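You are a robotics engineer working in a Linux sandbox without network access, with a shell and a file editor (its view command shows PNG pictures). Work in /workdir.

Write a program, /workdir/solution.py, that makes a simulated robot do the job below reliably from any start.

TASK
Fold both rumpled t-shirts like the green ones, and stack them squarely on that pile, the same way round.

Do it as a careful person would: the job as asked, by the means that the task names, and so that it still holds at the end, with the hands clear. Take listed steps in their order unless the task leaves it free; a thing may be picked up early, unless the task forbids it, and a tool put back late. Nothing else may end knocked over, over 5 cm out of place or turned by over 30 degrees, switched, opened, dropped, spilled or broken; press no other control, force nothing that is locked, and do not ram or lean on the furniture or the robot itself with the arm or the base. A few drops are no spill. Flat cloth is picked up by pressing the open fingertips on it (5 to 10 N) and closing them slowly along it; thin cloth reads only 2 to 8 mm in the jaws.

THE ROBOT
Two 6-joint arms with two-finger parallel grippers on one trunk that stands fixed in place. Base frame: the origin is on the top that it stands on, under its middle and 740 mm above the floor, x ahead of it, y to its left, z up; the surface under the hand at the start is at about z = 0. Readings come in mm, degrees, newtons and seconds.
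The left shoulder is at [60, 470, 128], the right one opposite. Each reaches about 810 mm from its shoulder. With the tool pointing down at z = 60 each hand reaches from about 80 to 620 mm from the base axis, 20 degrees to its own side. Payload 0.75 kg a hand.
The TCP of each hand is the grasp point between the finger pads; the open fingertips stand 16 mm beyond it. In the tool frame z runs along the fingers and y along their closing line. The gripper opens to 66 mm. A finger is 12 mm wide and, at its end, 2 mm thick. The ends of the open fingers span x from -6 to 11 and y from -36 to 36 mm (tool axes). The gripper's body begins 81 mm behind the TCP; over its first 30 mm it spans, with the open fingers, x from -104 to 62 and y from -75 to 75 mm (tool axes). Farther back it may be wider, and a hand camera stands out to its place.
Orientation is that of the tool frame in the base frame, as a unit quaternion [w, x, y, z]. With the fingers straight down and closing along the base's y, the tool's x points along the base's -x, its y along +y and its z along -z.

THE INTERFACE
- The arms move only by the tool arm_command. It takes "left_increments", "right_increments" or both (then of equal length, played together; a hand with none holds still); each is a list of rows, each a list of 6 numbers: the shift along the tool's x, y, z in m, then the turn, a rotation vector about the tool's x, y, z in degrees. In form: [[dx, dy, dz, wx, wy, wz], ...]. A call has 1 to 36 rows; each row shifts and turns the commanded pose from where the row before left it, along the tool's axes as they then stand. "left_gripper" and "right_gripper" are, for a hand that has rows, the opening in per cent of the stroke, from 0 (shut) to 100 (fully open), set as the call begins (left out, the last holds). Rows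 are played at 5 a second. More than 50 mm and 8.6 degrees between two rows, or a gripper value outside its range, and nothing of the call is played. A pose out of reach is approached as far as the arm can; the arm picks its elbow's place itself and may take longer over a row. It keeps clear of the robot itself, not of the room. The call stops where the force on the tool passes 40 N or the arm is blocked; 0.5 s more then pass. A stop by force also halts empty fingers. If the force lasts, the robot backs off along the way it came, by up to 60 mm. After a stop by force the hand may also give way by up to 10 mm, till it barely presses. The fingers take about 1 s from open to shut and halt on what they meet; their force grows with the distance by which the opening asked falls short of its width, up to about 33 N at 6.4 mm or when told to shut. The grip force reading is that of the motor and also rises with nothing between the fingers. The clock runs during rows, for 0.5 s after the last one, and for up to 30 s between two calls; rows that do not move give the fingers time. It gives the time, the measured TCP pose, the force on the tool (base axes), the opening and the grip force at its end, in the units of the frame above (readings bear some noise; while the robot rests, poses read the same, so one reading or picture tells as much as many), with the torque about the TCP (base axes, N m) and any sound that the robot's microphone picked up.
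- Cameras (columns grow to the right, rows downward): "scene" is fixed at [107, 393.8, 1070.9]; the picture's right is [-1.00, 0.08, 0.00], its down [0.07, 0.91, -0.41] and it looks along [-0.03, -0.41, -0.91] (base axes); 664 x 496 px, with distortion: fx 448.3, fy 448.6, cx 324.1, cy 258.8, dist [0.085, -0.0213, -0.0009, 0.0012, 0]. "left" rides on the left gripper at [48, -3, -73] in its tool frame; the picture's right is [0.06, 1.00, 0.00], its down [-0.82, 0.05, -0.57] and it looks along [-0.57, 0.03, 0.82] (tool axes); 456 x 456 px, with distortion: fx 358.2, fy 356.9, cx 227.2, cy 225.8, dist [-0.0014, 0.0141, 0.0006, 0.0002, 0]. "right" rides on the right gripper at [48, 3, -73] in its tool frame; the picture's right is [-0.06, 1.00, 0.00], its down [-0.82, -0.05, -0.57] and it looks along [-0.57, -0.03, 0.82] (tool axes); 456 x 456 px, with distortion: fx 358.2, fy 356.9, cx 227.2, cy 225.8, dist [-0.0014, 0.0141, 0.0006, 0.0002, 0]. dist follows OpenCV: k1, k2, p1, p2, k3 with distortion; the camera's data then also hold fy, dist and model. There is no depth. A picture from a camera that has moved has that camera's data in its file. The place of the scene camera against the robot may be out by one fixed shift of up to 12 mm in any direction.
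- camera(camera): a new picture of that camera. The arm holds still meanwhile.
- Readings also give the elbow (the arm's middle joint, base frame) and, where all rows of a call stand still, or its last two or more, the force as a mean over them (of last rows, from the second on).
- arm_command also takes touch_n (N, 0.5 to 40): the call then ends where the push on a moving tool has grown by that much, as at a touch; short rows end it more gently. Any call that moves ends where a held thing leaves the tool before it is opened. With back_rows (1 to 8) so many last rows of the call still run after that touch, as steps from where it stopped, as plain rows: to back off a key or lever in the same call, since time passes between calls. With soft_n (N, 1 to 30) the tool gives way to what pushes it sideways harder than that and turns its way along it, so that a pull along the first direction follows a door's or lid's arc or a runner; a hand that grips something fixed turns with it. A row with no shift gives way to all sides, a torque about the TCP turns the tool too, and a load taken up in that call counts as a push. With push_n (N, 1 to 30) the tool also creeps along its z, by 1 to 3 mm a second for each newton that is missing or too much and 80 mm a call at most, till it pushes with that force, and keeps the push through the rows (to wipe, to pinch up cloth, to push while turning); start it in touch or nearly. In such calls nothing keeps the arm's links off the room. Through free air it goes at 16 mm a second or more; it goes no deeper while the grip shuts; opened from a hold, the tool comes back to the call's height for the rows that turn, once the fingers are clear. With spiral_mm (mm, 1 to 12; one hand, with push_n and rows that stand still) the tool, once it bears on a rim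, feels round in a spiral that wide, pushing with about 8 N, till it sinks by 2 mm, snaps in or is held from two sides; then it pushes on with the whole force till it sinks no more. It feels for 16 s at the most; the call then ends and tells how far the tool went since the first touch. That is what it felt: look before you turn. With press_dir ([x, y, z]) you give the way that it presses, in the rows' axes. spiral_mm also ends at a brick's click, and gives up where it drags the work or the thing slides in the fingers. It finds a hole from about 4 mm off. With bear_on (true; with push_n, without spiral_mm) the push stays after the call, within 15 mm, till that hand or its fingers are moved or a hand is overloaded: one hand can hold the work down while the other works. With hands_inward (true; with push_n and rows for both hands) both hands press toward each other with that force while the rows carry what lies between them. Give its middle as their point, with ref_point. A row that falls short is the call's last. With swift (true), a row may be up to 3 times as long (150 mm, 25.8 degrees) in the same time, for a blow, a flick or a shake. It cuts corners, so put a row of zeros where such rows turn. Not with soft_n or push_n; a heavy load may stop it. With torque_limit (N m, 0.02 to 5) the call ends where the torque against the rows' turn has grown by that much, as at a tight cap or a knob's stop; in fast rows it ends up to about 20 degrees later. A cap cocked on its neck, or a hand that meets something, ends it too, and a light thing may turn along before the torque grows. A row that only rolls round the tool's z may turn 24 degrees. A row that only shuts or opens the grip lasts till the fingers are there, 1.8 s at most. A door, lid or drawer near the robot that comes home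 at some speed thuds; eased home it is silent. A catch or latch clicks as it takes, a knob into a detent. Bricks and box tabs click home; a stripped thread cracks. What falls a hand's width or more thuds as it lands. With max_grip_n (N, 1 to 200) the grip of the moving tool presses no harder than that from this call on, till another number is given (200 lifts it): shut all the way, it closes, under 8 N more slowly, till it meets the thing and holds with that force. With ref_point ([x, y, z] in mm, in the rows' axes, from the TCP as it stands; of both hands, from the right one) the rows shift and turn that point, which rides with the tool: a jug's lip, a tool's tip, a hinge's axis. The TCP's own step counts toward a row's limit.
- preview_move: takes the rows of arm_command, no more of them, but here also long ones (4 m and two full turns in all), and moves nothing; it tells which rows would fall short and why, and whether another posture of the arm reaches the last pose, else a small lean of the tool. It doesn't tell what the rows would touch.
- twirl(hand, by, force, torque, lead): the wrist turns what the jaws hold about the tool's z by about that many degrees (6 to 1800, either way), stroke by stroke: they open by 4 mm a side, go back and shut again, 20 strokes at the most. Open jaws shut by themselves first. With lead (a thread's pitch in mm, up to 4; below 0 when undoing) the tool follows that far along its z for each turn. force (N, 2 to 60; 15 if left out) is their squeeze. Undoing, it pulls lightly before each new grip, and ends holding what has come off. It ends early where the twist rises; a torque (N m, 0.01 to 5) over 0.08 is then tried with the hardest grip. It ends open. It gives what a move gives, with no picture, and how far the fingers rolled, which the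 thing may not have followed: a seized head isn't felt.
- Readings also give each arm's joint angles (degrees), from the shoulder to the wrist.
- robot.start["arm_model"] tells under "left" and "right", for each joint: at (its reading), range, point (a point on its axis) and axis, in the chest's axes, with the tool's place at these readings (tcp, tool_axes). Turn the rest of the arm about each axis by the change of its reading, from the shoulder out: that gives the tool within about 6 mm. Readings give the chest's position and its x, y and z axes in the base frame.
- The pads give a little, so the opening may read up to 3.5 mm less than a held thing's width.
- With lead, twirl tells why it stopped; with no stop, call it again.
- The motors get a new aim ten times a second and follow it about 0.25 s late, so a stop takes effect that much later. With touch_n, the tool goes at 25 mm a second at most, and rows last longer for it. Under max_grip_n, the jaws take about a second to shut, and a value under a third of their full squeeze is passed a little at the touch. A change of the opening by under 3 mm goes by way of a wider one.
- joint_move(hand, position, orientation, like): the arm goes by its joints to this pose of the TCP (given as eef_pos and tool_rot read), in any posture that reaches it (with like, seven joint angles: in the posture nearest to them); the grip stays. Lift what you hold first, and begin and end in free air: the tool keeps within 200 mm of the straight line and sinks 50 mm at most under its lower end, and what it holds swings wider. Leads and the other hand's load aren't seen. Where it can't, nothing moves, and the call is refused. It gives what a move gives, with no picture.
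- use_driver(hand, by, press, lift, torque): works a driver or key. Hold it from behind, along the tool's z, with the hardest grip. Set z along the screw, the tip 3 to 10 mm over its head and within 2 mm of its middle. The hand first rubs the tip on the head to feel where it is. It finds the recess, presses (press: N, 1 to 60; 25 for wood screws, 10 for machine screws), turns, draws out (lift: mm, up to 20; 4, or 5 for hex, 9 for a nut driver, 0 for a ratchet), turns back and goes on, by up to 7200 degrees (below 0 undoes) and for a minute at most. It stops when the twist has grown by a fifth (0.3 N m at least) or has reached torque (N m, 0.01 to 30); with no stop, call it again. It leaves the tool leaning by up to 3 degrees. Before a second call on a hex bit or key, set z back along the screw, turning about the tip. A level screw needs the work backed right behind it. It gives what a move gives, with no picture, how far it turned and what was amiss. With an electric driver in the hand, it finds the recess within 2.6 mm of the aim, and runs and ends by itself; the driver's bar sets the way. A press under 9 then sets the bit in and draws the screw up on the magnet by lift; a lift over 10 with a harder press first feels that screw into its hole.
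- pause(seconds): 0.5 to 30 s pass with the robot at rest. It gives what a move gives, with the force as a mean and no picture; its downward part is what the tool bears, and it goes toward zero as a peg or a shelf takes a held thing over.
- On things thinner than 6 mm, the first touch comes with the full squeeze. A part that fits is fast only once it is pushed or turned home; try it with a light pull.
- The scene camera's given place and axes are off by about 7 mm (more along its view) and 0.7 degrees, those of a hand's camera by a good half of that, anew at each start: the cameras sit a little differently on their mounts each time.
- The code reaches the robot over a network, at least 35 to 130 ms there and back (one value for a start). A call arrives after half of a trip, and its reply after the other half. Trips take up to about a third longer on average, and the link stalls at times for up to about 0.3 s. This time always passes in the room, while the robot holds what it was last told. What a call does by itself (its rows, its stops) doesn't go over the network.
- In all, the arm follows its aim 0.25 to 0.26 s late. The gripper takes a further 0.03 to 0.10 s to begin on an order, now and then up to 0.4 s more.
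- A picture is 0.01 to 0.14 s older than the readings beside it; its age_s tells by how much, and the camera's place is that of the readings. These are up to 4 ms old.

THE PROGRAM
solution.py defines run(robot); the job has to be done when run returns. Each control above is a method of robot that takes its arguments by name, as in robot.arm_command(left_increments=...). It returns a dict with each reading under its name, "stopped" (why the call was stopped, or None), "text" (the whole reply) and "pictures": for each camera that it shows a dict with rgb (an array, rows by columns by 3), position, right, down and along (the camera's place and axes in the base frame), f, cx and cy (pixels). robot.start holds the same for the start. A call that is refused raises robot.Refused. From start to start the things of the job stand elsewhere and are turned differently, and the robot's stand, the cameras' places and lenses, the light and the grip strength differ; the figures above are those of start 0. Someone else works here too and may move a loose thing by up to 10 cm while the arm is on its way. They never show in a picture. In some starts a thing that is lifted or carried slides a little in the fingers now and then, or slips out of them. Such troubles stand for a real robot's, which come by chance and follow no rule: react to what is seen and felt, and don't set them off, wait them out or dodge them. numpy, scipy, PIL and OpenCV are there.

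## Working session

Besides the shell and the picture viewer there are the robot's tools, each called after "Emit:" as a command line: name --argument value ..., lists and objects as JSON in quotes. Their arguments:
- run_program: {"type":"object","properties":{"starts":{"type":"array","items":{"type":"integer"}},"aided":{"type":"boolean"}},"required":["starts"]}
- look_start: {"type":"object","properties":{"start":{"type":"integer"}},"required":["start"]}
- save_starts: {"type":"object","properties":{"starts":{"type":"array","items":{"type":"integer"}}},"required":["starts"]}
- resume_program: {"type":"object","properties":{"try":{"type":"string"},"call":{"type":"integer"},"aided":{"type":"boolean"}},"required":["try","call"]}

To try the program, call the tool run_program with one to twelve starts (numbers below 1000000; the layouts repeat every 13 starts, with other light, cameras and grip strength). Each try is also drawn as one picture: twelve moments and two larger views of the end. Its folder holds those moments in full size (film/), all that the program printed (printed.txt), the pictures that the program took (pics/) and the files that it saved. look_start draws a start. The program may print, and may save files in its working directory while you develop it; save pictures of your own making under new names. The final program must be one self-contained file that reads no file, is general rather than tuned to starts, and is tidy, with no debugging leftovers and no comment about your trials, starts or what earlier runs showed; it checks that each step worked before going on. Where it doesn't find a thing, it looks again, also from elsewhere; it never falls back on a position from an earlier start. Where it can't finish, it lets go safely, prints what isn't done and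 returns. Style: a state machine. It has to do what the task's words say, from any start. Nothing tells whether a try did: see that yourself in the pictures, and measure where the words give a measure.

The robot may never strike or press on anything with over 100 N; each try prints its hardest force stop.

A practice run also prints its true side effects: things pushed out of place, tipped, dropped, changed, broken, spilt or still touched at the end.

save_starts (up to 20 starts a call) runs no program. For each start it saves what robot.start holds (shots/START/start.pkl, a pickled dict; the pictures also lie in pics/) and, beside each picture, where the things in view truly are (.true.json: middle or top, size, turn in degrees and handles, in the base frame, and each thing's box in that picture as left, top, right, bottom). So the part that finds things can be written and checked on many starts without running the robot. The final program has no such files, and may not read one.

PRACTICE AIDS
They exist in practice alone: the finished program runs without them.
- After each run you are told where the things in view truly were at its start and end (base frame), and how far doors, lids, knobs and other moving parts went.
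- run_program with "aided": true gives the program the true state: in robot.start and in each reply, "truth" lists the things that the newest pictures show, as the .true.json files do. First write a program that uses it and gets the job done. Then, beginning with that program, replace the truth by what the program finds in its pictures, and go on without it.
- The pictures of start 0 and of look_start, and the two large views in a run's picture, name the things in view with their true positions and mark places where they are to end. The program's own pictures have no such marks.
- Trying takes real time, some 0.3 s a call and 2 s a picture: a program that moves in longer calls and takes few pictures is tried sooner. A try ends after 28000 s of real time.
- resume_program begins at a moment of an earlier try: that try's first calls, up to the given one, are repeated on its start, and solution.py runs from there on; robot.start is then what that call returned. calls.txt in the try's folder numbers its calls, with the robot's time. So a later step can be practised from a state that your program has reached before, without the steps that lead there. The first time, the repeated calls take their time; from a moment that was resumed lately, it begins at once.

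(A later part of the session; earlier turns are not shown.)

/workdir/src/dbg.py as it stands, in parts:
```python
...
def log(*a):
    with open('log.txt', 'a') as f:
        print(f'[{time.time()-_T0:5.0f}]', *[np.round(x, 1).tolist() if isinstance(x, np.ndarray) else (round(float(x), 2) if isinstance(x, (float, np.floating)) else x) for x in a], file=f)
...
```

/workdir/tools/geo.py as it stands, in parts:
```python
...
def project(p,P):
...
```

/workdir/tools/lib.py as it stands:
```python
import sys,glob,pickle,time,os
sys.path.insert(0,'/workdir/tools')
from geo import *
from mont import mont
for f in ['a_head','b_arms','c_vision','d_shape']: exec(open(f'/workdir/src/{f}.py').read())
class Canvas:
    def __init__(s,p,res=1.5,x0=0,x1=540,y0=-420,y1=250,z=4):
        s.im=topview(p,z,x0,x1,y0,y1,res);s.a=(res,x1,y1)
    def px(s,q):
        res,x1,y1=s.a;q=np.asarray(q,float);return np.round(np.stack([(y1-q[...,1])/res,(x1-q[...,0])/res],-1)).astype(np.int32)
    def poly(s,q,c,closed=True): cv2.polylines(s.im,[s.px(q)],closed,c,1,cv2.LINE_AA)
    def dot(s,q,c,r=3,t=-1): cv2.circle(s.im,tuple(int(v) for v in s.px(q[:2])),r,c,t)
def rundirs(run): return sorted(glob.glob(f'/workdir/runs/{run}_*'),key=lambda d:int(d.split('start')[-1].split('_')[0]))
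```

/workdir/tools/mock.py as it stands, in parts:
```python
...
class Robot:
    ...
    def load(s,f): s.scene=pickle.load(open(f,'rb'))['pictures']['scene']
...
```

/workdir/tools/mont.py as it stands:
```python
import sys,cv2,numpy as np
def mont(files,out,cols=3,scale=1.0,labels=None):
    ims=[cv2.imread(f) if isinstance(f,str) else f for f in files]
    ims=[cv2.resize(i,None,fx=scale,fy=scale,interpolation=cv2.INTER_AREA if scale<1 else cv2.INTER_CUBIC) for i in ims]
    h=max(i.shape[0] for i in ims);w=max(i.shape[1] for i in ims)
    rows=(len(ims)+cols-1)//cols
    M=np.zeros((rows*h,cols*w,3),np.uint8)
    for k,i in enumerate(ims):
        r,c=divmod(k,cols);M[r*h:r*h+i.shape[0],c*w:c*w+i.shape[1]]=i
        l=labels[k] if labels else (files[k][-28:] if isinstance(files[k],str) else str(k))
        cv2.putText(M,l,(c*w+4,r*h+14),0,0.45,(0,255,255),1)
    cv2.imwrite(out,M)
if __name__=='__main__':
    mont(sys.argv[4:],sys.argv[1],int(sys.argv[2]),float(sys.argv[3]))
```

View /workdir/pics/m1.png

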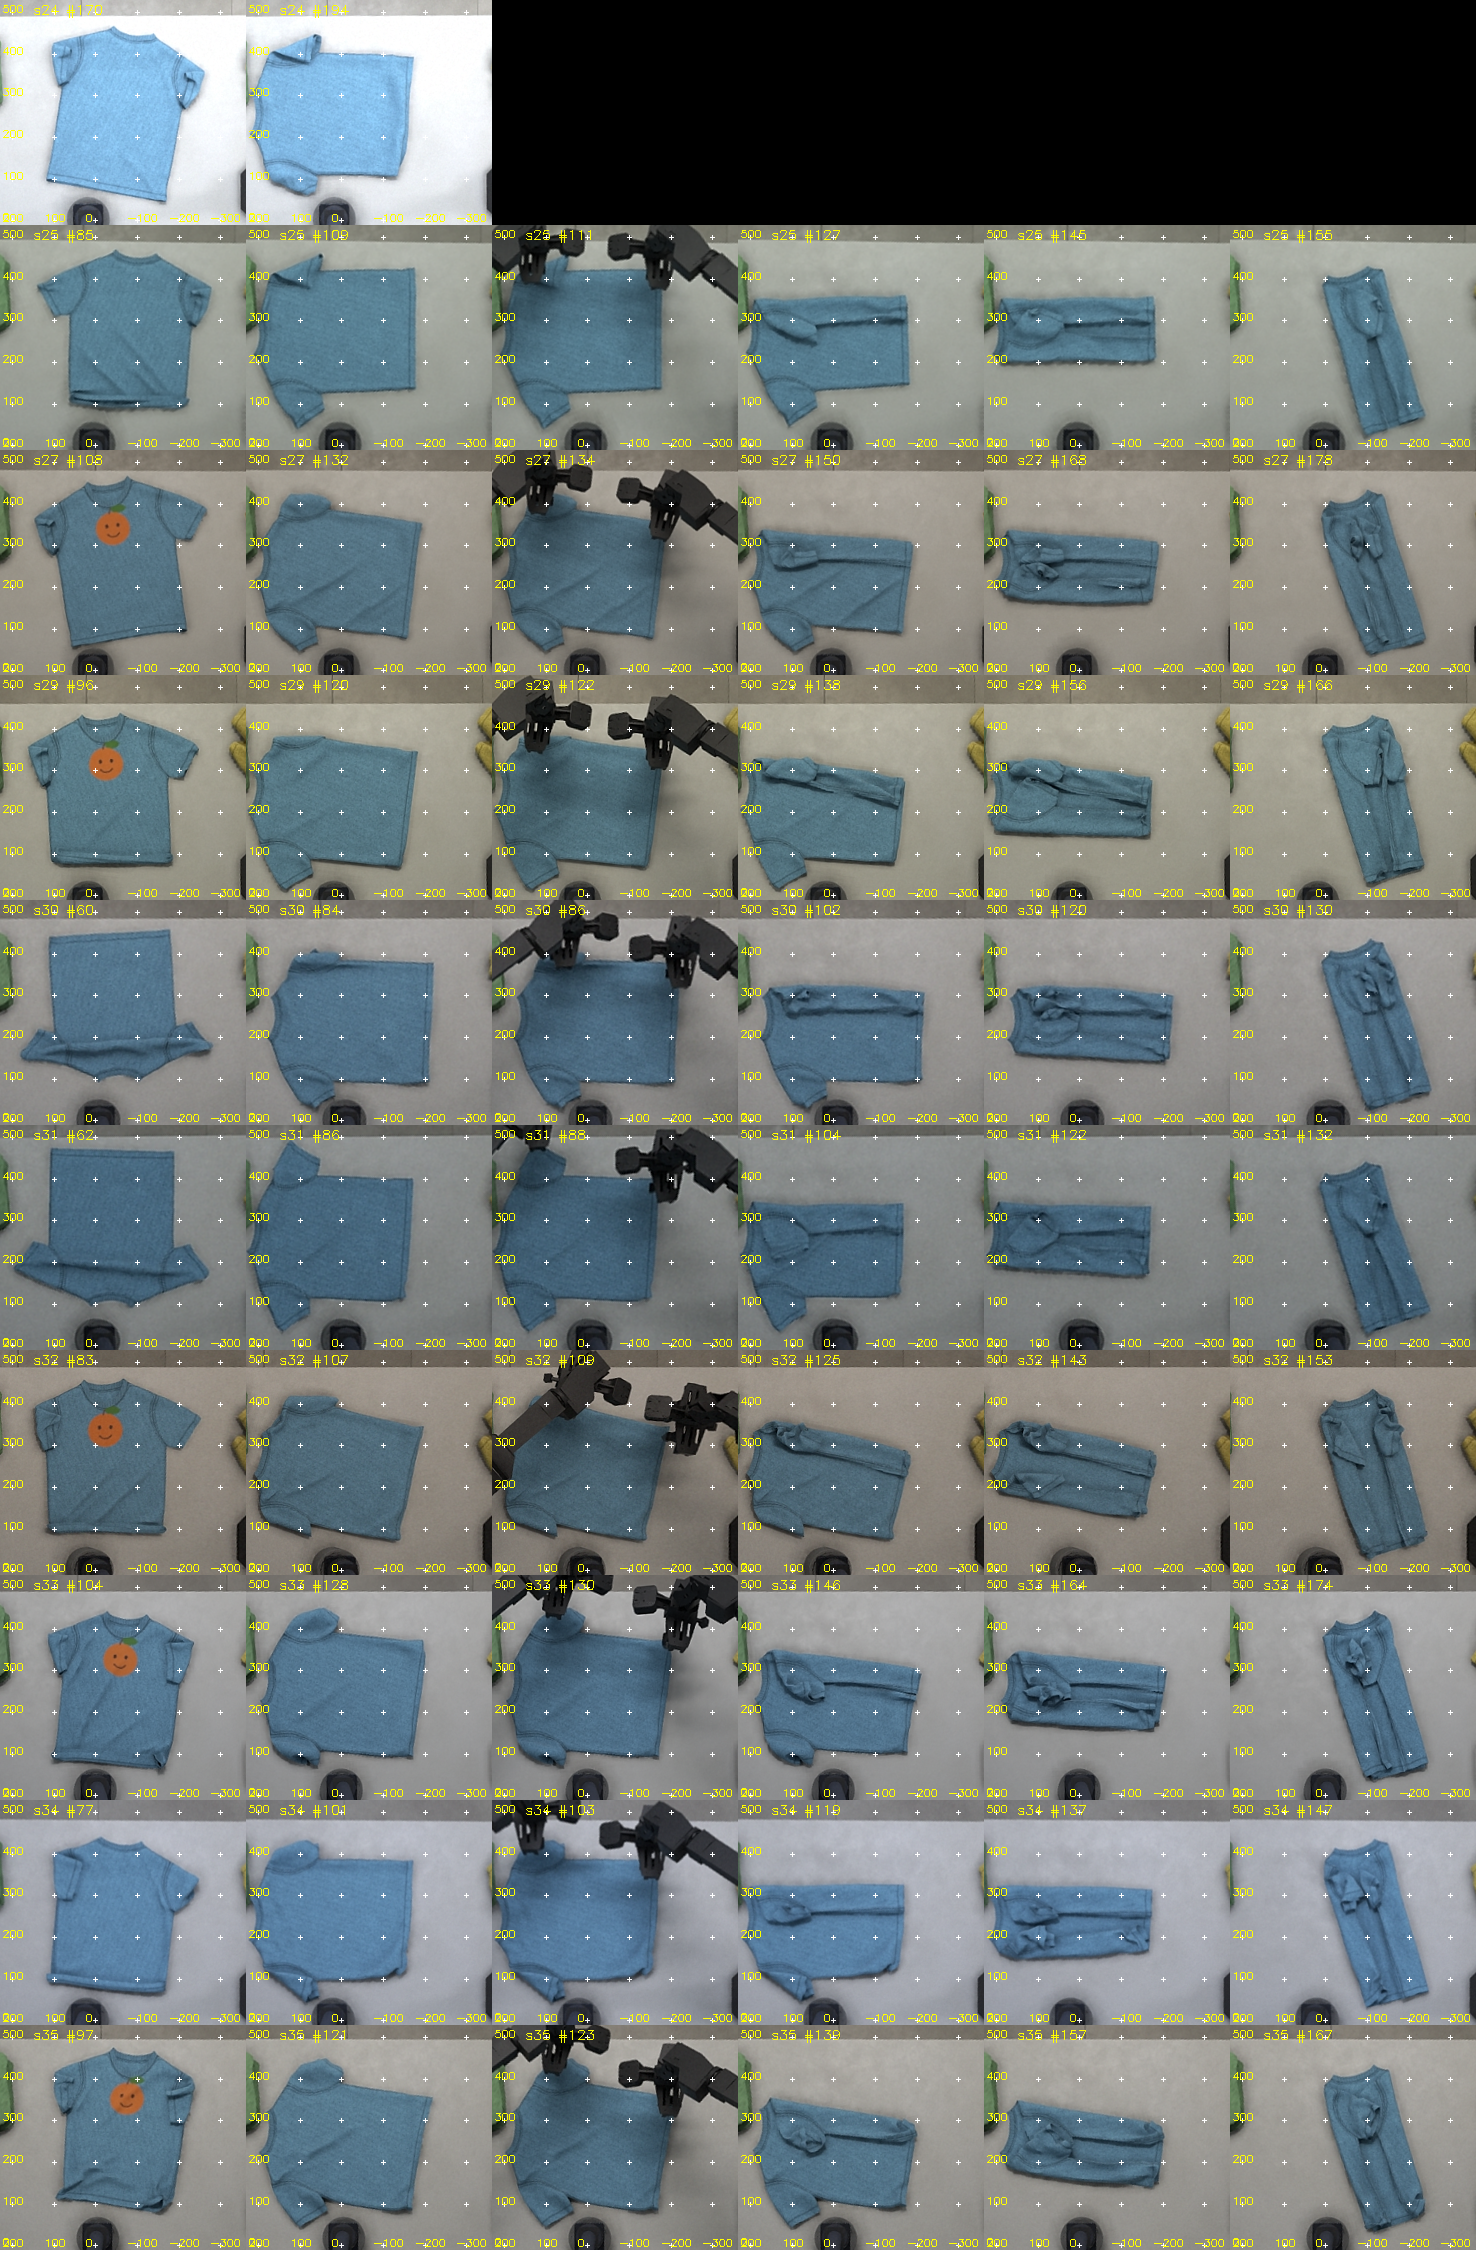

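```bash
cd /workdir; for s in 25 27 29 30 31 32 33 34 35; do echo "s$s"; grep -h -e '] pile' -e '] strip' -e '] half' -e '] packet' -e '] drawn' -e 'other side' runs/014_start$s/log.txt | cut -c9-200; done; cat > tools/pk.py <<'E'
# pk.py RUN STATE 'slice' size [only]: pictures taken within a state, one row per start
exec(open('/workdir/tools/lib.py').read())
import re
run,state,idx,size=sys.argv[1],sys.argv[2],eval(sys.argv[3]),int(sys.argv[4]);only=eval(sys.argv[5]) if len(sys.argv)>5 else None
C=np.array(eval(os.environ.get('C','300,120,80')),float);R=float(os.environ.get('R',330));ims=[];lab=[]
for d in rundirs(run):
    st=int(d.split('start')[-1].split('_')[0])
    if only and st not in only: continue
    groups=[];on=False
    for l in open(d+'/log.txt'):
        if 'STATE' in l:
            on=l.split()[-1]==state
            if on: groups.append([])
        m=re.search(r'#(\d+) pic (\w+)',l)
        if m and on: groups[-1].append((int(m.group(1)),m.group(2)))
    for g in groups:
        if len(g)<2 and len(idx)>1: continue
        for i in idx:
            if i>=len(g) or -i>len(g): ims.append(np.zeros((size,size,3),np.uint8));lab.append('');continue
            n,cam=g[i];p=pickle.load(open(f'{d}/rec/{n:03d}_{cam}.pkl','rb'))['pictures'][cam];im=p['rgb'][:,:,::-1].copy()
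            if cam=='scene':
                c=project(p,C);r=int(R*p['f']/((C-p['position'])@p['along']));im=cv2.getRectSubPix(im,(2*r,2*r),(float(c[0]),float(c[1])))
            ims.append(cv2.resize(im,(size,size),interpolation=cv2.INTER_CUBIC if im.shape[0]<size else cv2.INTER_AREA));lab.append(f's{st} #{n}{cam[0]}')
mont(ims,'/workdir/pics/m1.png',int(os.environ.get('COLS',len(idx))),1,lab)
E
C=300,-90,20 R=170 python3 tools/pk.py 014 stack '[0,4,5,6,7,9,10]' 250
```

```text
s25
pile [343.9, 329.7] -176.8 [180.7, 168.2] top 36.83 off [5.6, -15.0] chest [-16.3, 0.2]
other side [140.5, 143.7, 146.6, 207.6]
other side [-66.6, -71.5, -75.4, -77.4]
strip [278.5, 10.2] 90.62 [374.5, 149.9] 10.16 0.99 [[74.3, 73.4, 72.5, 75.6, 75.0], [-73.8, -74.7, -75.6, -72.4, -75.0]]
strip [229.0, -111.1] 15.88 [377.4, 147.8] 9.38 0.99 [[74.0, 75.7, 74.1, 72.0, 74.9], [-74.9, -73.2, -75.3, -73.6, -74.0]]
drawn 158.24
half -188.01 197.08 8.0 drawn 158.24 -2.76 {'left': [164.0, 51.0], 'right': [158.0, -52.0]}
packet [271.8, -100.5] -157.95 [178.6, 157.6] 5.89 0.98
s27
pile [342.9, 312.4] 179.04 [187.7, 171.5] top 35.47 off [5.3, -7.4] chest [-18.7, -1.1]
other side [134.4, 135.3, 136.2, 170.1]
other side [-71.8, -74.0, -77.6, -83.1]
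strip [245.1, 4.4] 86.64 [370.5, 159.7] 11.45 0.98 [[70.0, 78.5, 81.4, 82.0, 79.6], [-76.4, -79.6, -79.1, -78.5, -81.0]]
strip [231.2, -109.7] 17.6 [370.9, 158.9] 10.39 0.98 [[69.8, 77.9, 81.0, 82.2, 78.6], [-78.1, -78.9, -79.1, -79.1, -81.4]]
drawn 150.47
half -184.63 194.85 8.0 drawn 150.47 -13.03 {'left': [152.0, 59.0], 'right': [158.0, -57.0]}
packet [284.9, -102.3] -162.56 [187.2, 161.6] 3.62 0.98
s29
pile [342.6, 290.8] 178.89 [187.1, 172.9] top 35.68 off [6.2, 3.0] chest [-18.0, -2.8]
other side [135.1, 139.9, 141.2, 204.5]
other side [-60.7, -73.3, -80.5, -87.7]
strip [227.7, 19.0] 85.83 [375.7, 161.7] 14.98 0.97 [[74.5, 76.3, 81.7, 82.0, 84.3], [-70.0, -78.1, -80.7, -92.9, -86.1]]
strip [229.9, -117.0] 15.16 [376.4, 159.1] 13.86 0.98 [[73.4, 76.7, 80.5, 80.8, 83.0], [-71.7, -77.7, -77.7, -90.4, -84.8]]
drawn 147.0
half -188.88 196.41 8.0 drawn 147.0 -4.02 {'left': [159.0, 60.0], 'right': [153.0, -64.0]}
packet [275.0, -113.5] -160.57 [185.0, 168.6] 27.66 0.97
s30
pile [355.6, 279.2] 177.47 [187.9, 172.2] top 35.56 off [-3.3, 12.2] chest [-17.3, -3.5]
other side [144.7, 147.9, 146.2, 204.3]
other side [-74.7, -78.9, -84.7, -82.5]
strip [234.3, -28.1] 86.64 [376.5, 165.4] 8.37 0.99 [[81.2, 83.9, 82.5, 83.1, 82.9], [-79.4, -84.4, -85.9, -83.3, -79.8]]
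strip [230.4, -117.9] 17.36 [379.6, 164.0] 8.48 0.99 [[82.5, 82.8, 82.3, 81.9, 80.5], [-82.6, -83.1, -83.4, -81.3, -79.5]]
drawn 164.77
half -189.92 197.25 8.0 drawn 164.77 -0.17 {'left': [160.0, 61.0], 'right': [159.0, -58.0]}
packet [286.0, -98.9] -163.56 [183.8, 169.2] 3.28 0.99
s31
pile [365.1, 331.7] 179.02 [185.2, 167.2] top 36.47 off [-15.8, -20.0] chest [-16.2, 0.8]
other side [138.9, 146.8, 147.6, 228.5]
other side [-78.5, -75.6, -74.6, -75.5]
strip [258.6, 23.5] 87.72 [375.3, 158.9] 10.3 0.99 [[80.5, 81.6, 78.8, 78.0, 74.4], [-81.9, -80.7, -79.4, -76.1, -79.7]]
strip [236.6, -108.9] 18.35 [381.6, 156.8] 9.73 0.99 [[81.7, 78.7, 79.5, 77.0, 75.9], [-83.3, -78.8, -78.0, -75.4, -78.5]]
s32
pile [355.8, 290.0] -176.74 [188.0, 172.2] top 35.85 off [-3.6, 2.3] chest [-17.1, -2.8]
other side [133.8, 139.2, 168.2, 161.4]
other side [-73.1, -83.5, -87.8, -93.1]
strip [242.4, 15.8] 77.87 [371.2, 176.8] 8.45 0.97 [[78.2, 89.5, 89.2, 89.1, 89.1], [-82.6, -87.0, -90.2, -94.5, -88.6]]
strip [231.7, -111.7] 15.74 [374.1, 175.3] 11.51 0.98 [[79.0, 86.4, 89.4, 89.4, 89.1], [-85.0, -86.4, -88.6, -96.5, -91.9]]
drawn 154.23
half -188.11 195.14 8.0 drawn 154.23 -2.0 {'left': [147.0, 67.0], 'right': [146.0, -69.0]}
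packet [289.7, -102.9] -164.49 [182.9, 182.9] 4.77 0.97
s33
pile [358.3, 281.0] -178.2 [187.0, 171.7] top 37.47 off [-6.5, 6.9] chest [-16.5, -3.4]
other side [132.1, 138.6, 139.2, 169.3]
other side [-67.1, -74.6, -81.6, -88.2]
strip [248.0, -9.4] 84.96 [374.2, 162.8] 8.97 0.98 [[74.5, 79.5, 82.6, 83.3, 82.9], [-78.5, -81.1, -82.2, -81.3, -84.2]]
strip [234.3, -116.2] 16.12 [378.5, 161.6] 11.88 0.98 [[75.4, 80.4, 81.3, 82.1, 82.5], [-80.3, -80.3, -80.8, -80.2, -85.1]]
drawn 163.07
half -190.66 200.12 8.0 drawn 163.07 26.97 {'left': [154.0, 60.0], 'right': [165.0, -60.0]}
packet [281.1, -76.3] -161.94 [195.6, 167.0] 5.73 0.98
s34
pile [368.0, 297.5] 178.81 [189.0, 171.0] top 34.66 off [-13.1, -0.7] chest [-16.2, -1.6]
other side [129.6, 140.7, 146.1, 159.6]
other side [-65.4, -73.9, -82.3, -93.4]
strip [238.0, 18.5] 89.98 [373.2, 167.1] 9.88 0.98 [[72.0, 80.0, 84.0, 88.0, 88.0], [-78.0, -84.0, -84.0, -84.0, -86.0]]
strip [231.0, -116.0] 16.34 [376.5, 163.2] 11.75 0.98 [[76.1, 79.6, 82.4, 84.9, 83.3], [-79.7, -80.5, -81.4, -82.2, -86.4]]
drawn 148.15
half -187.55 198.99 8.0 drawn 148.15 1.72 {'left': [152.0, 63.0], 'right': [159.0, -62.0]}
packet [278.2, -95.9] -163.11 [195.7, 169.4] 4.69 0.98
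s35
pile [358.1, 278.7] -179.06 [175.2, 173.3] top 37.76 off [-2.0, 10.0] chest [-11.0, -3.0]
other side [130.4, 140.6, 136.4, 181.6]
other side [-71.7, -75.4, -76.9, -81.4]
strip [239.2, -9.6] 81.96 [370.2, 163.2] 11.17 0.98 [[75.2, 79.3, 84.6, 85.0, 81.5], [-79.5, -80.5, -82.0, -82.2, -84.2]]
strip [231.6, -116.6] 16.68 [371.5, 160.2] 12.01 0.98 [[74.8, 77.1, 81.5, 83.9, 79.5], [-75.2, -80.4, -79.2, -79.9, -83.9]]
```

View /workdir/pics/m1.png

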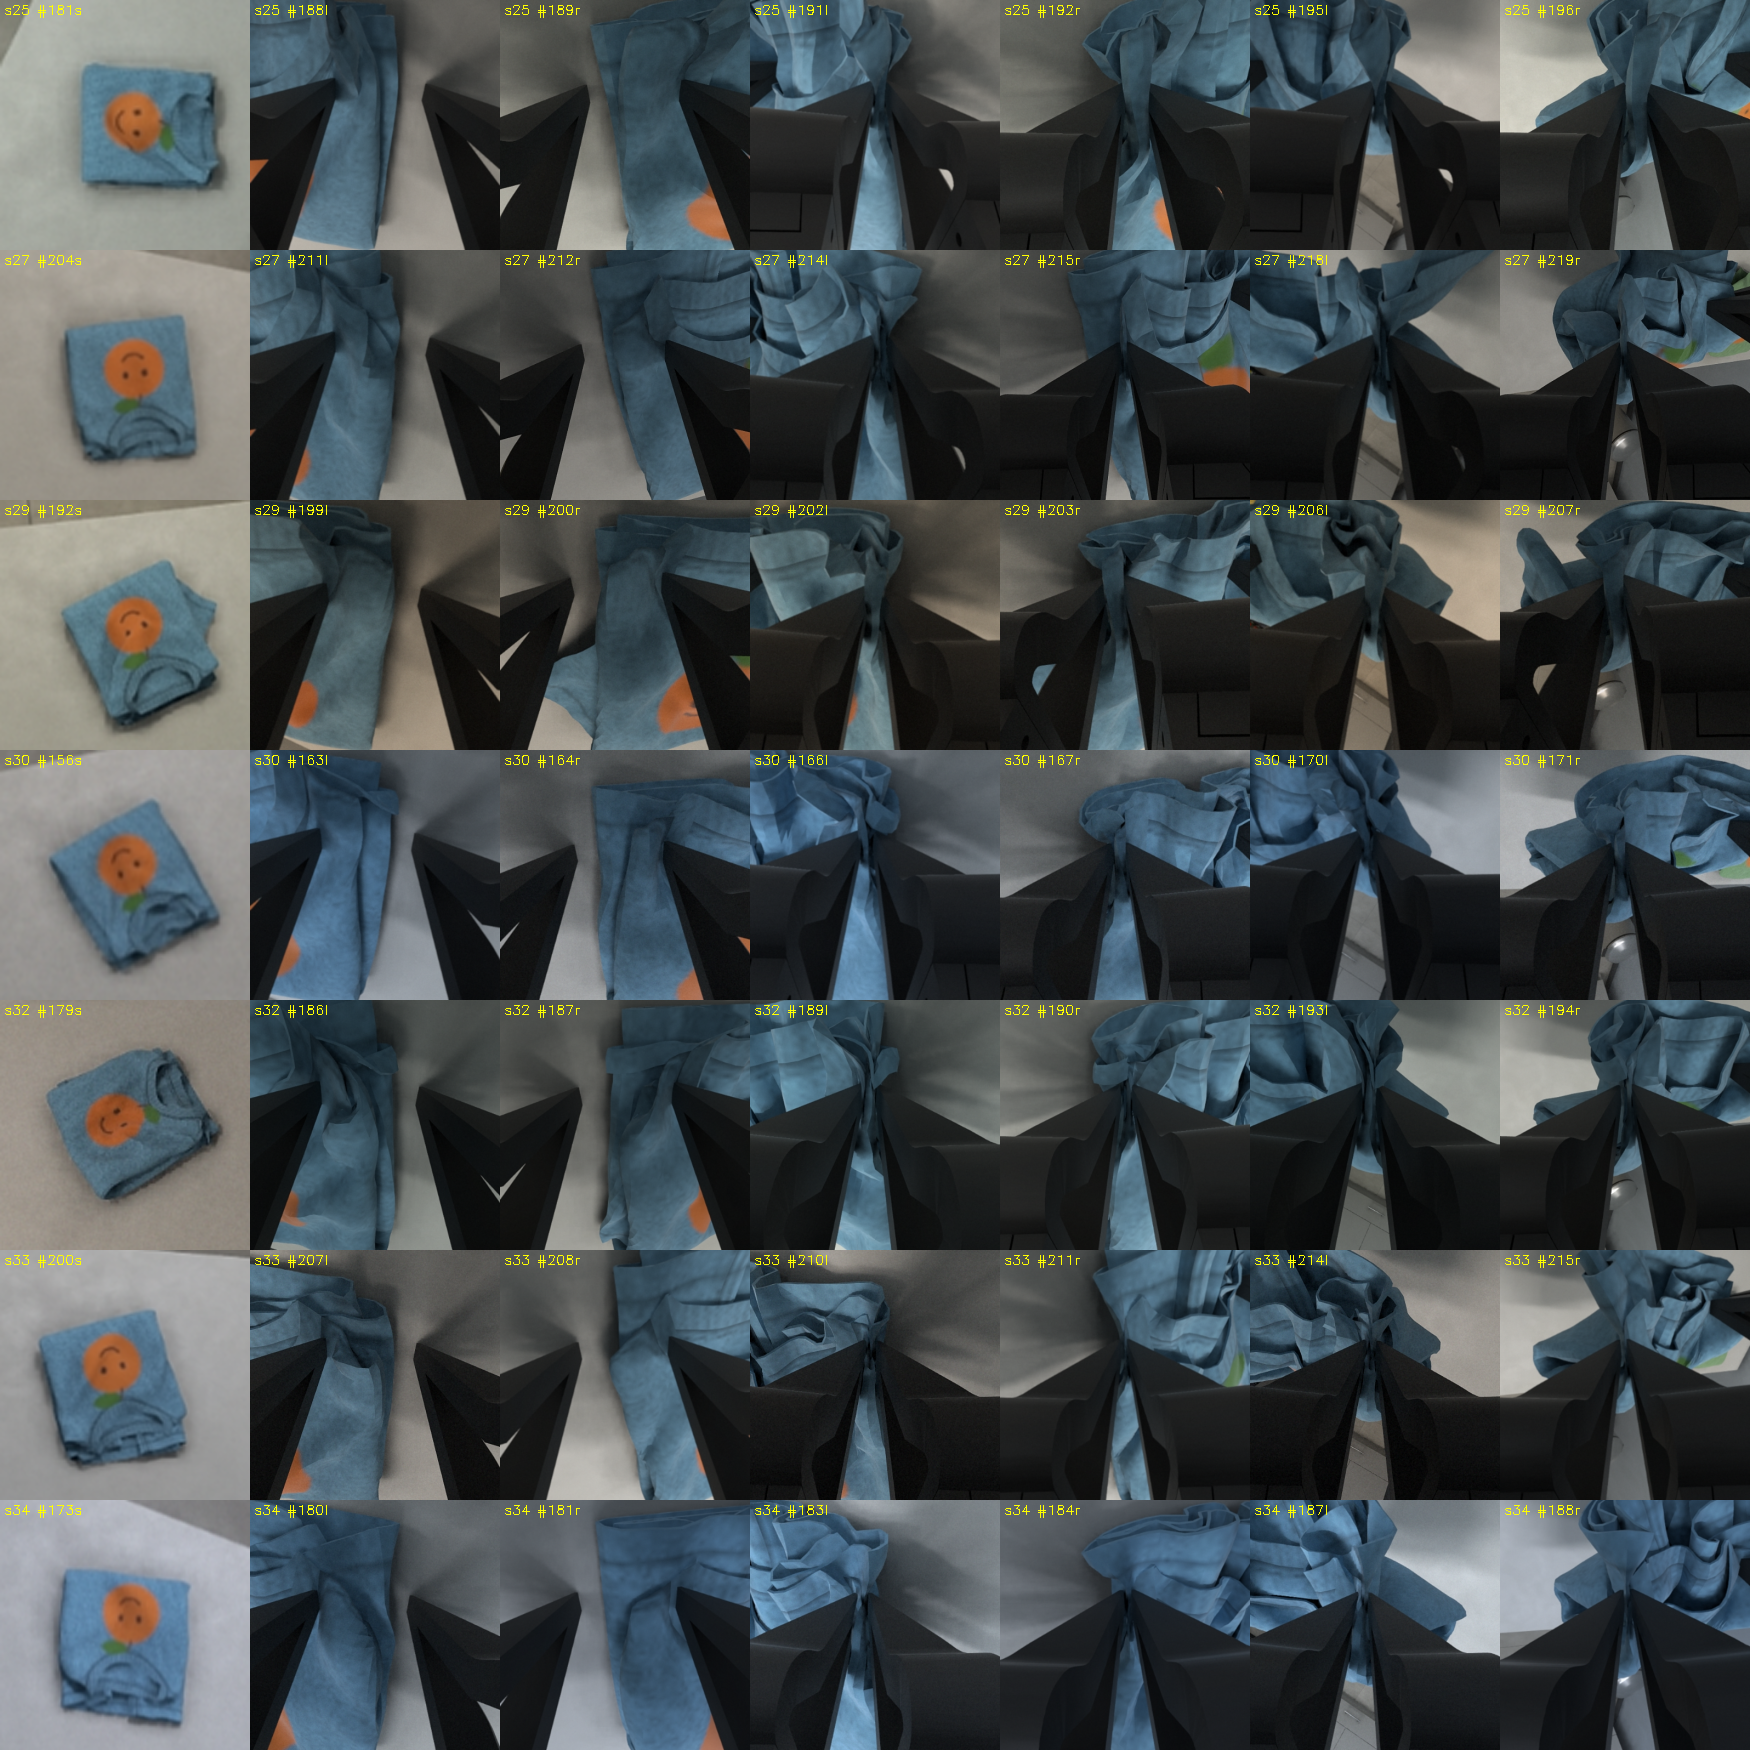

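```bash
cd /workdir && wc -l src/*.py && cat src/a_head.py src/b_arms.py
```

```text
   42 src/a_head.py
  247 src/b_arms.py
  232 src/c_vision.py
  182 src/d_shape.py
   63 src/dbg.py
   27 src/e1.py
   19 src/e2.py
   18 src/e3.py
   68 src/e4.py
  168 src/e_hands.py
  456 src/f_job.py
   66 src/lib0.py
   16 src/r13.py
   20 src/x1.py
 1624 total
import itertools

import cv2
import numpy as np
from scipy import ndimage, optimize
from scipy.spatial.transform import Rotation

HANDS = ("left", "right")
OTHER = {"left": "right", "right": "left"}
SIDE = {"left": 1.0, "right": -1.0}


def unit(v):
    v = np.asarray(v, float)
    return v / max(np.linalg.norm(v), 1e-9)


def norm(v):
    return float(np.linalg.norm(v))


def heading(v):
    return float(np.degrees(np.arctan2(v[1], v[0])))


def towards(degrees):
    return np.array([np.cos(np.radians(degrees)), np.sin(np.radians(degrees))])


def wrap(degrees, period=360.0):
    return (degrees + period / 2) % period - period / 2


def across(v):
    """The vector turned a quarter turn to the left."""
    return np.array([-v[1], v[0]], float)


def turned(points, degrees):
    c, s = towards(degrees)
    return np.asarray(points, float) @ np.array([[c, s], [-s, c]])


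# ---------------------------------------------------------------- the arms
# A pose is [x, y, z, yaw, lean, sway] in mm and degrees, and x, y, z is the
# point between the fingertips. Upright, the fingers point down, the hand camera
# looks toward the heading yaw, and the jaws close across that heading. Lean
# tips the fingers away from the arm's shoulder, sway tips them to its left.

UPPER_ARM, FOREARM, HAND_LENGTH = 306.0, 300.0, 216.0
FINGERTIPS = np.array([2.0, 0.0, 16.0])
STROKE, MARGIN = 66.0, 16.0
HAND_BALLS = np.array([[0, 0, -15, 22], [0, 0, -55, 35], [0, 55, -112, 26], [0, -55, -112, 26], [-82, 0, -115, 28],
                       [-45, 0, -115, 35], [45, 0, -100, 30], [0, 0, -125, 50], [0, 0, -175, 45]], float)


class Blocked(Exception):
    """A move did not get to its end."""


def pose(xy, z, yaw, lean=0.0, sway=0.0):
    return np.array([xy[0], xy[1], z, yaw, lean, sway], float)


def tipping(lean, sway, bearing):
    x, y = turned([lean, sway], bearing)
    return Rotation.from_rotvec([y, -x, 0.0], degrees=True).as_matrix()


class Arms:
    """Keeps the commanded poses and turns way points into rows."""

    def __init__(self, robot):
        self.robot = robot
        self.reading = robot.start
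        chest = np.array(robot.start["chest position"])
        self.shoulder = {h: chest + robot.start["arm_model"][h]["point"][1] for h in HANDS}
        self.aim = {h: self.measured(h) for h in HANDS}
        self.sent = dict(self.aim)

    def axes(self, hand):
        w, x, y, z = self.reading[hand + "_tool_rot"]
        return Rotation.from_quat([x, y, z, w]).as_matrix()

    def tips(self, hand):
        return self.reading[hand + "_eef_pos"] + self.axes(hand) @ FINGERTIPS

    def opening(self, hand):
        return self.reading[hand + "_opening"]

    def bearing(self, hand, xy):
        return heading(np.asarray(xy[:2]) - self.shoulder[hand][:2])

    def radius(self, hand, xy):
        return norm(np.asarray(xy[:2]) - self.shoulder[hand][:2])

    def tool_axes(self, hand, p):
        spin = Rotation.from_euler("z", p[3], degrees=True).as_matrix()
        return tipping(p[4], p[5], self.bearing(hand, p)) @ spin @ np.diag([-1.0, 1.0, -1.0])

    def measured(self, hand):
        tips, axes = self.tips(hand), self.axes(hand)
        bearing = self.bearing(hand, tips)
        lean, sway = turned(unit(axes[:2, 2]), -bearing) * np.degrees(np.arccos(np.clip(-axes[2, 2], -1, 1)))
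        yaw = heading(-(tipping(lean, sway, bearing).T @ axes)[:, 0])
        by_joints = bearing + SIDE[hand] * self.reading[hand + "_joint angles"][6]
        return pose(tips, tips[2], by_joints + wrap(yaw - by_joints), lean, sway)

    def lag(self, hand):
        """How far the soft joints have left the hand short of its commanded pose."""
        most = np.array([22.0, 22.0, 42.0, 5.0, 5.0, 5.0])
        return np.clip(self.sent[hand] - self.measured(hand), -most, most)

    def resync(self, hand):
        """Stops and presses shift the robot's commanded pose; at rest in free air it lies just above the reading."""
        self.sent[hand] = self.measured(hand) + [0, 0, 5, 0, 0, 0]

    def links(self, hand, p, leans):
        """For the pose with each of these leans: the fingers' direction, and the wrist and elbow from the shoulder."""
        tilt = np.radians(turned(np.c_[leans, np.full(len(leans), p[5])], self.bearing(hand, p)))
        angle = np.linalg.norm(tilt, axis=1)
        fingers = np.c_[tilt * np.sinc(angle / np.pi)[:, None], -np.cos(angle)]
        wrist = p[:3] - HAND_LENGTH * fingers - self.shoulder[hand]
        span = np.linalg.norm(wrist, axis=1)
        radius = np.linalg.norm(wrist[:, :2], axis=1)
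        bend = np.arccos(np.clip((UPPER_ARM ** 2 + span ** 2 - FOREARM ** 2) / (2 * UPPER_ARM * span), -1, 1))
        pitch = np.arctan2(radius, wrist[:, 2]) - bend
        return fingers, wrist, UPPER_ARM * np.c_[wrist[:, :2] * (np.sin(pitch) / radius)[:, None], np.cos(pitch)]

    def strain(self, hand, p, leans):
        """How far (mm or degrees) the pose, with each of these leans, is beyond what the arm does with ease."""
        fingers, wrist, elbow = self.links(hand, p, leans)
        out = wrist[:, :2] / np.linalg.norm(wrist[:, :2], axis=1)[:, None]
        wrist_bend = np.degrees(np.arccos(np.clip(((wrist - elbow) * fingers).sum(1) / FOREARM, -1, 1)))
        # The back of the upper arm stays over the table, since walls may stand beyond it.
        behind = np.maximum(25 - 0.96 * (elbow[:, :2] * out).sum(1) + 0.19 * elbow[:, 2], 0)
        beside = behind * np.abs(out[:, 1]) + 55 * np.abs(out[:, 0])
        ahead = wrist[:, :2] @ towards(self.bearing(hand, p))
        span = np.linalg.norm(wrist, axis=1)
        return np.max([span - 580, 150 - ahead, wrist_bend - 118, behind - 200, beside - 105, 0 * span], axis=0)

    def forearm_roll(self, hand, p):
        fingers, wrist, elbow = (v[0] for v in self.links(hand, p, [p[4]]))
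        left = np.r_[across(unit(wrist[:2])), 0.0]
        return abs(heading([fingers @ np.cross(left, unit(wrist - elbow)), fingers @ left]))

    def balls(self, hand, p):
        """The arm in this pose as a row of balls: x, y, z and radius."""
        _, wrist, elbow = (v[0] for v in self.links(hand, p, [p[4]]))
        arm = self.shoulder[hand] + np.vstack([np.linspace(wrist, elbow, 7), np.linspace(elbow, np.zeros(3), 7)])
        return np.vstack([np.c_[p[:3] + HAND_BALLS[:, :3] @ self.tool_axes(hand, p).T, HAND_BALLS[:, 3]],
                          np.c_[arm, np.full(len(arm), 42.0)]])

    def clearance(self, poses):
        """The least gap between the arms in these poses, and between them and the trunk."""
        balls = [self.balls(hand, p) for hand, p in poses.items()]
        gaps = [np.min(np.linalg.norm(b[:, :2], axis=1) - b[:, 3] - np.where(b[:, 2] < 50, 52, 22)) for b in balls]
        if len(balls) == 2:
            a, b = balls
            gaps.append(np.min(np.linalg.norm(a[:, None, :3] - b[:, :3], axis=2) - a[:, None, 3] - b[:, 3]) - 12)
        return min(gaps)

    def tipped(self, hand, xy, z, yaw, tilt):
        """The pose in which the fingers are tipped toward the direction of tilt, by as many degrees as it is long."""
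        return pose(xy, z, yaw, *turned(tilt, -self.bearing(hand, xy)))

    def tilt(self, hand):
        return turned(self.aim[hand][4:], self.bearing(hand, self.aim[hand]))

    def postures(self, hand, xy, closing, care, slant=0.0, twists=(-100, 100)):
        """Poses at the table, best first, each with what speaks against it.

        The jaws should close along the heading closing; care tells how much that matters.
        The line from one fingertip to the other rises toward that heading by slant degrees.
        """
        bearing = self.bearing(hand, xy)
        found = []
        for twist in [0.0, *(wrap(closing + 90 - bearing) + np.arange(-360, 361, 15))]:
            awry = wrap(bearing + twist + 90 - closing, 180.0)
            for pitch in range(-40, 61, 10) if twists[0] <= twist <= twists[1] else ():
                tilt = pitch * towards(bearing + twist) + slant * towards(closing + awry)
                p = self.tipped(hand, xy, 22.0, bearing + twist, tilt)
                if self.strain(hand, p, [p[4]])[0] == 0 and (abs(p[5]) < 1 or self.forearm_roll(hand, p) < 50):
                    found.append((care * awry ** 2 + pitch ** 2 + 0.05 * twist ** 2, p))
        return sorted((f for f in found if self.clearance({hand: f[1]}) > MARGIN), key=lambda f: f[0])

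    def best_postures(self, options):
        """Of each hand's postures, those that go best together, with their cost; None if none do."""
        for choice in sorted(itertools.product(*options.values()), key=lambda c: sum(f[0] for f in c))[:3000]:
            poses = {hand: f[1] for hand, f in zip(options, choice)}
            if self.clearance({**self.sent, **poses}) > MARGIN:
                return poses, sum(f[0] for f in choice)
        return None, np.inf

    def within_reach(self, hand, p):
        """The pose, with its lean changed as little as it takes for the arm to get there."""
        leans = p[4] + np.arange(-120.0, 120.5, 0.5)
        leans = leans[(leans > -50) & (leans < 115)]
        best = np.argmin(self.strain(hand, p, leans) * 100 + np.abs(leans - p[4]))
        return np.r_[p[:4], leans[best], p[5]]

    def between(self, hand, a, b, share, swing):
        p = a + (b - a) * share
        if swing:
            radius = self.radius(hand, a) * (1 - share) + self.radius(hand, b) * share
            bearing = self.bearing(hand, a) * (1 - share) + self.bearing(hand, b) * share
            p[:2] = self.shoulder[hand][:2] + radius * towards(bearing)
        return self.within_reach(hand, p)

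    def plan(self, ways, speed, swing):
        """Poses, one a row, that take the hands through their way points in step."""
        rows = {h: [] for h in ways}
        start = dict(self.aim)
        shares = np.linspace(0, 1, 13)
        for ends in zip(*ways.values()):
            ends = dict(zip(ways, ends))
            cost = np.full(len(shares) - 1, 1e-6)
            for h in ways:
                steps = np.diff([self.between(h, start[h], ends[h], s, swing) for s in shares], axis=0)
                cost = np.max([cost, np.linalg.norm(steps[:, :3], axis=1) / (speed / 5),
                               np.linalg.norm(steps[:, 3:], axis=1) / max(7.5, speed / 32)], axis=0)
            total = np.r_[0, np.cumsum(cost)]
            count = max(1, int(np.ceil(total[-1] - 0.02)))
            for share in np.interp(np.linspace(0, total[-1], count + 1)[1:], total, shares):
                for h in ways:
                    rows[h].append(self.between(h, start[h], ends[h], share, swing))
            start.update(ends)
        return rows

    def increments(self, rows, most_shift, most_turn):
        """Rows for arm_command; a step that is too long for one row is split."""
        out = {h: [] for h in rows}
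        last = dict(self.sent)
        for poses in zip(*rows.values()):
            steps = {}
            for h, p in zip(rows, poses):
                old, new = self.tool_axes(h, last[h]), self.tool_axes(h, p)
                steps[h] = (old, p[:3] - last[h][:3] - (new - old) @ FINGERTIPS,
                            Rotation.from_matrix(old.T @ new).as_rotvec(degrees=True))
                last[h] = p
            parts = 1 + int(max(max(norm(s) / most_shift, norm(t) / most_turn) for _, s, t in steps.values()))
            for h, (axes, shift, turn) in steps.items():
                for _ in range(parts):
                    out[h].append(np.r_[axes.T @ shift / 1000 / parts, turn / parts].tolist())
                    axes = axes @ Rotation.from_rotvec(turn / parts, degrees=True).as_matrix()
        return out

    def move(self, ways, speed=230.0, swing=False, jaws=None, wait=0, **options):
        """Takes each hand through its way point or list of them; jaws gives openings in mm.

        Tells whether a touch that was asked for ended the move, and raises Blocked if anything else did.
        """
        ways = {h: np.atleast_2d(w).astype(float) for h, w in ways.items()}
        poses = self.plan(ways, speed, swing)
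        scale = 3 if options.get("swift") else 1
        rows = self.increments(poses, 49.8 * scale, 8.55 * scale)
        before = dict(self.sent)
        for h in ways:
            rows[h] += [[0.0] * 6] * wait
            self.aim[h], self.sent[h] = ways[h][-1], poses[h][-1]
            if jaws and h in jaws:
                options[h + "_gripper"] = float(np.clip(100 * jaws[h] / STROKE, 0, 100))
        for first in range(0, len(next(iter(rows.values()))), 36):
            part = {h + "_increments": r[first:first + 36] for h, r in rows.items()}
            self.reading = self.robot.arm_command(**part, **options)
            why = self.reading["stopped"]
            if why and "as was asked" in why:
                for h in ways:
                    self.aim[h] = self.sent[h] = self.nearest_on_way(h, [before[h]] + poses[h])
                return True
            if why or "out of reach" in self.reading["text"]:
                for h in ways:
                    self.aim[h] = self.sent[h] = self.measured(h)
                raise Blocked(why or "a pose was out of reach")
        return False

    def nearest_on_way(self, hand, way):
        dense = np.concatenate([np.linspace(a, b, 30) for a, b in zip(way, way[1:])])
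        return dense[np.argmin(np.linalg.norm(dense[:, :3] - self.tips(hand), axis=1))]

    def stay(self, hands, **options):
        return self.move({h: self.aim[h] for h in hands}, **options)

    def shifted(self, hand, xy=(0.0, 0.0), z=0.0, tilt=(0.0, 0.0)):
        return self.aim[hand] + np.r_[xy[:2], z, 0.0, turned(tilt, -self.bearing(hand, self.aim[hand]))]

    def at_height(self, hand, z):
        return self.shifted(hand, z=z - self.aim[hand][2])
```

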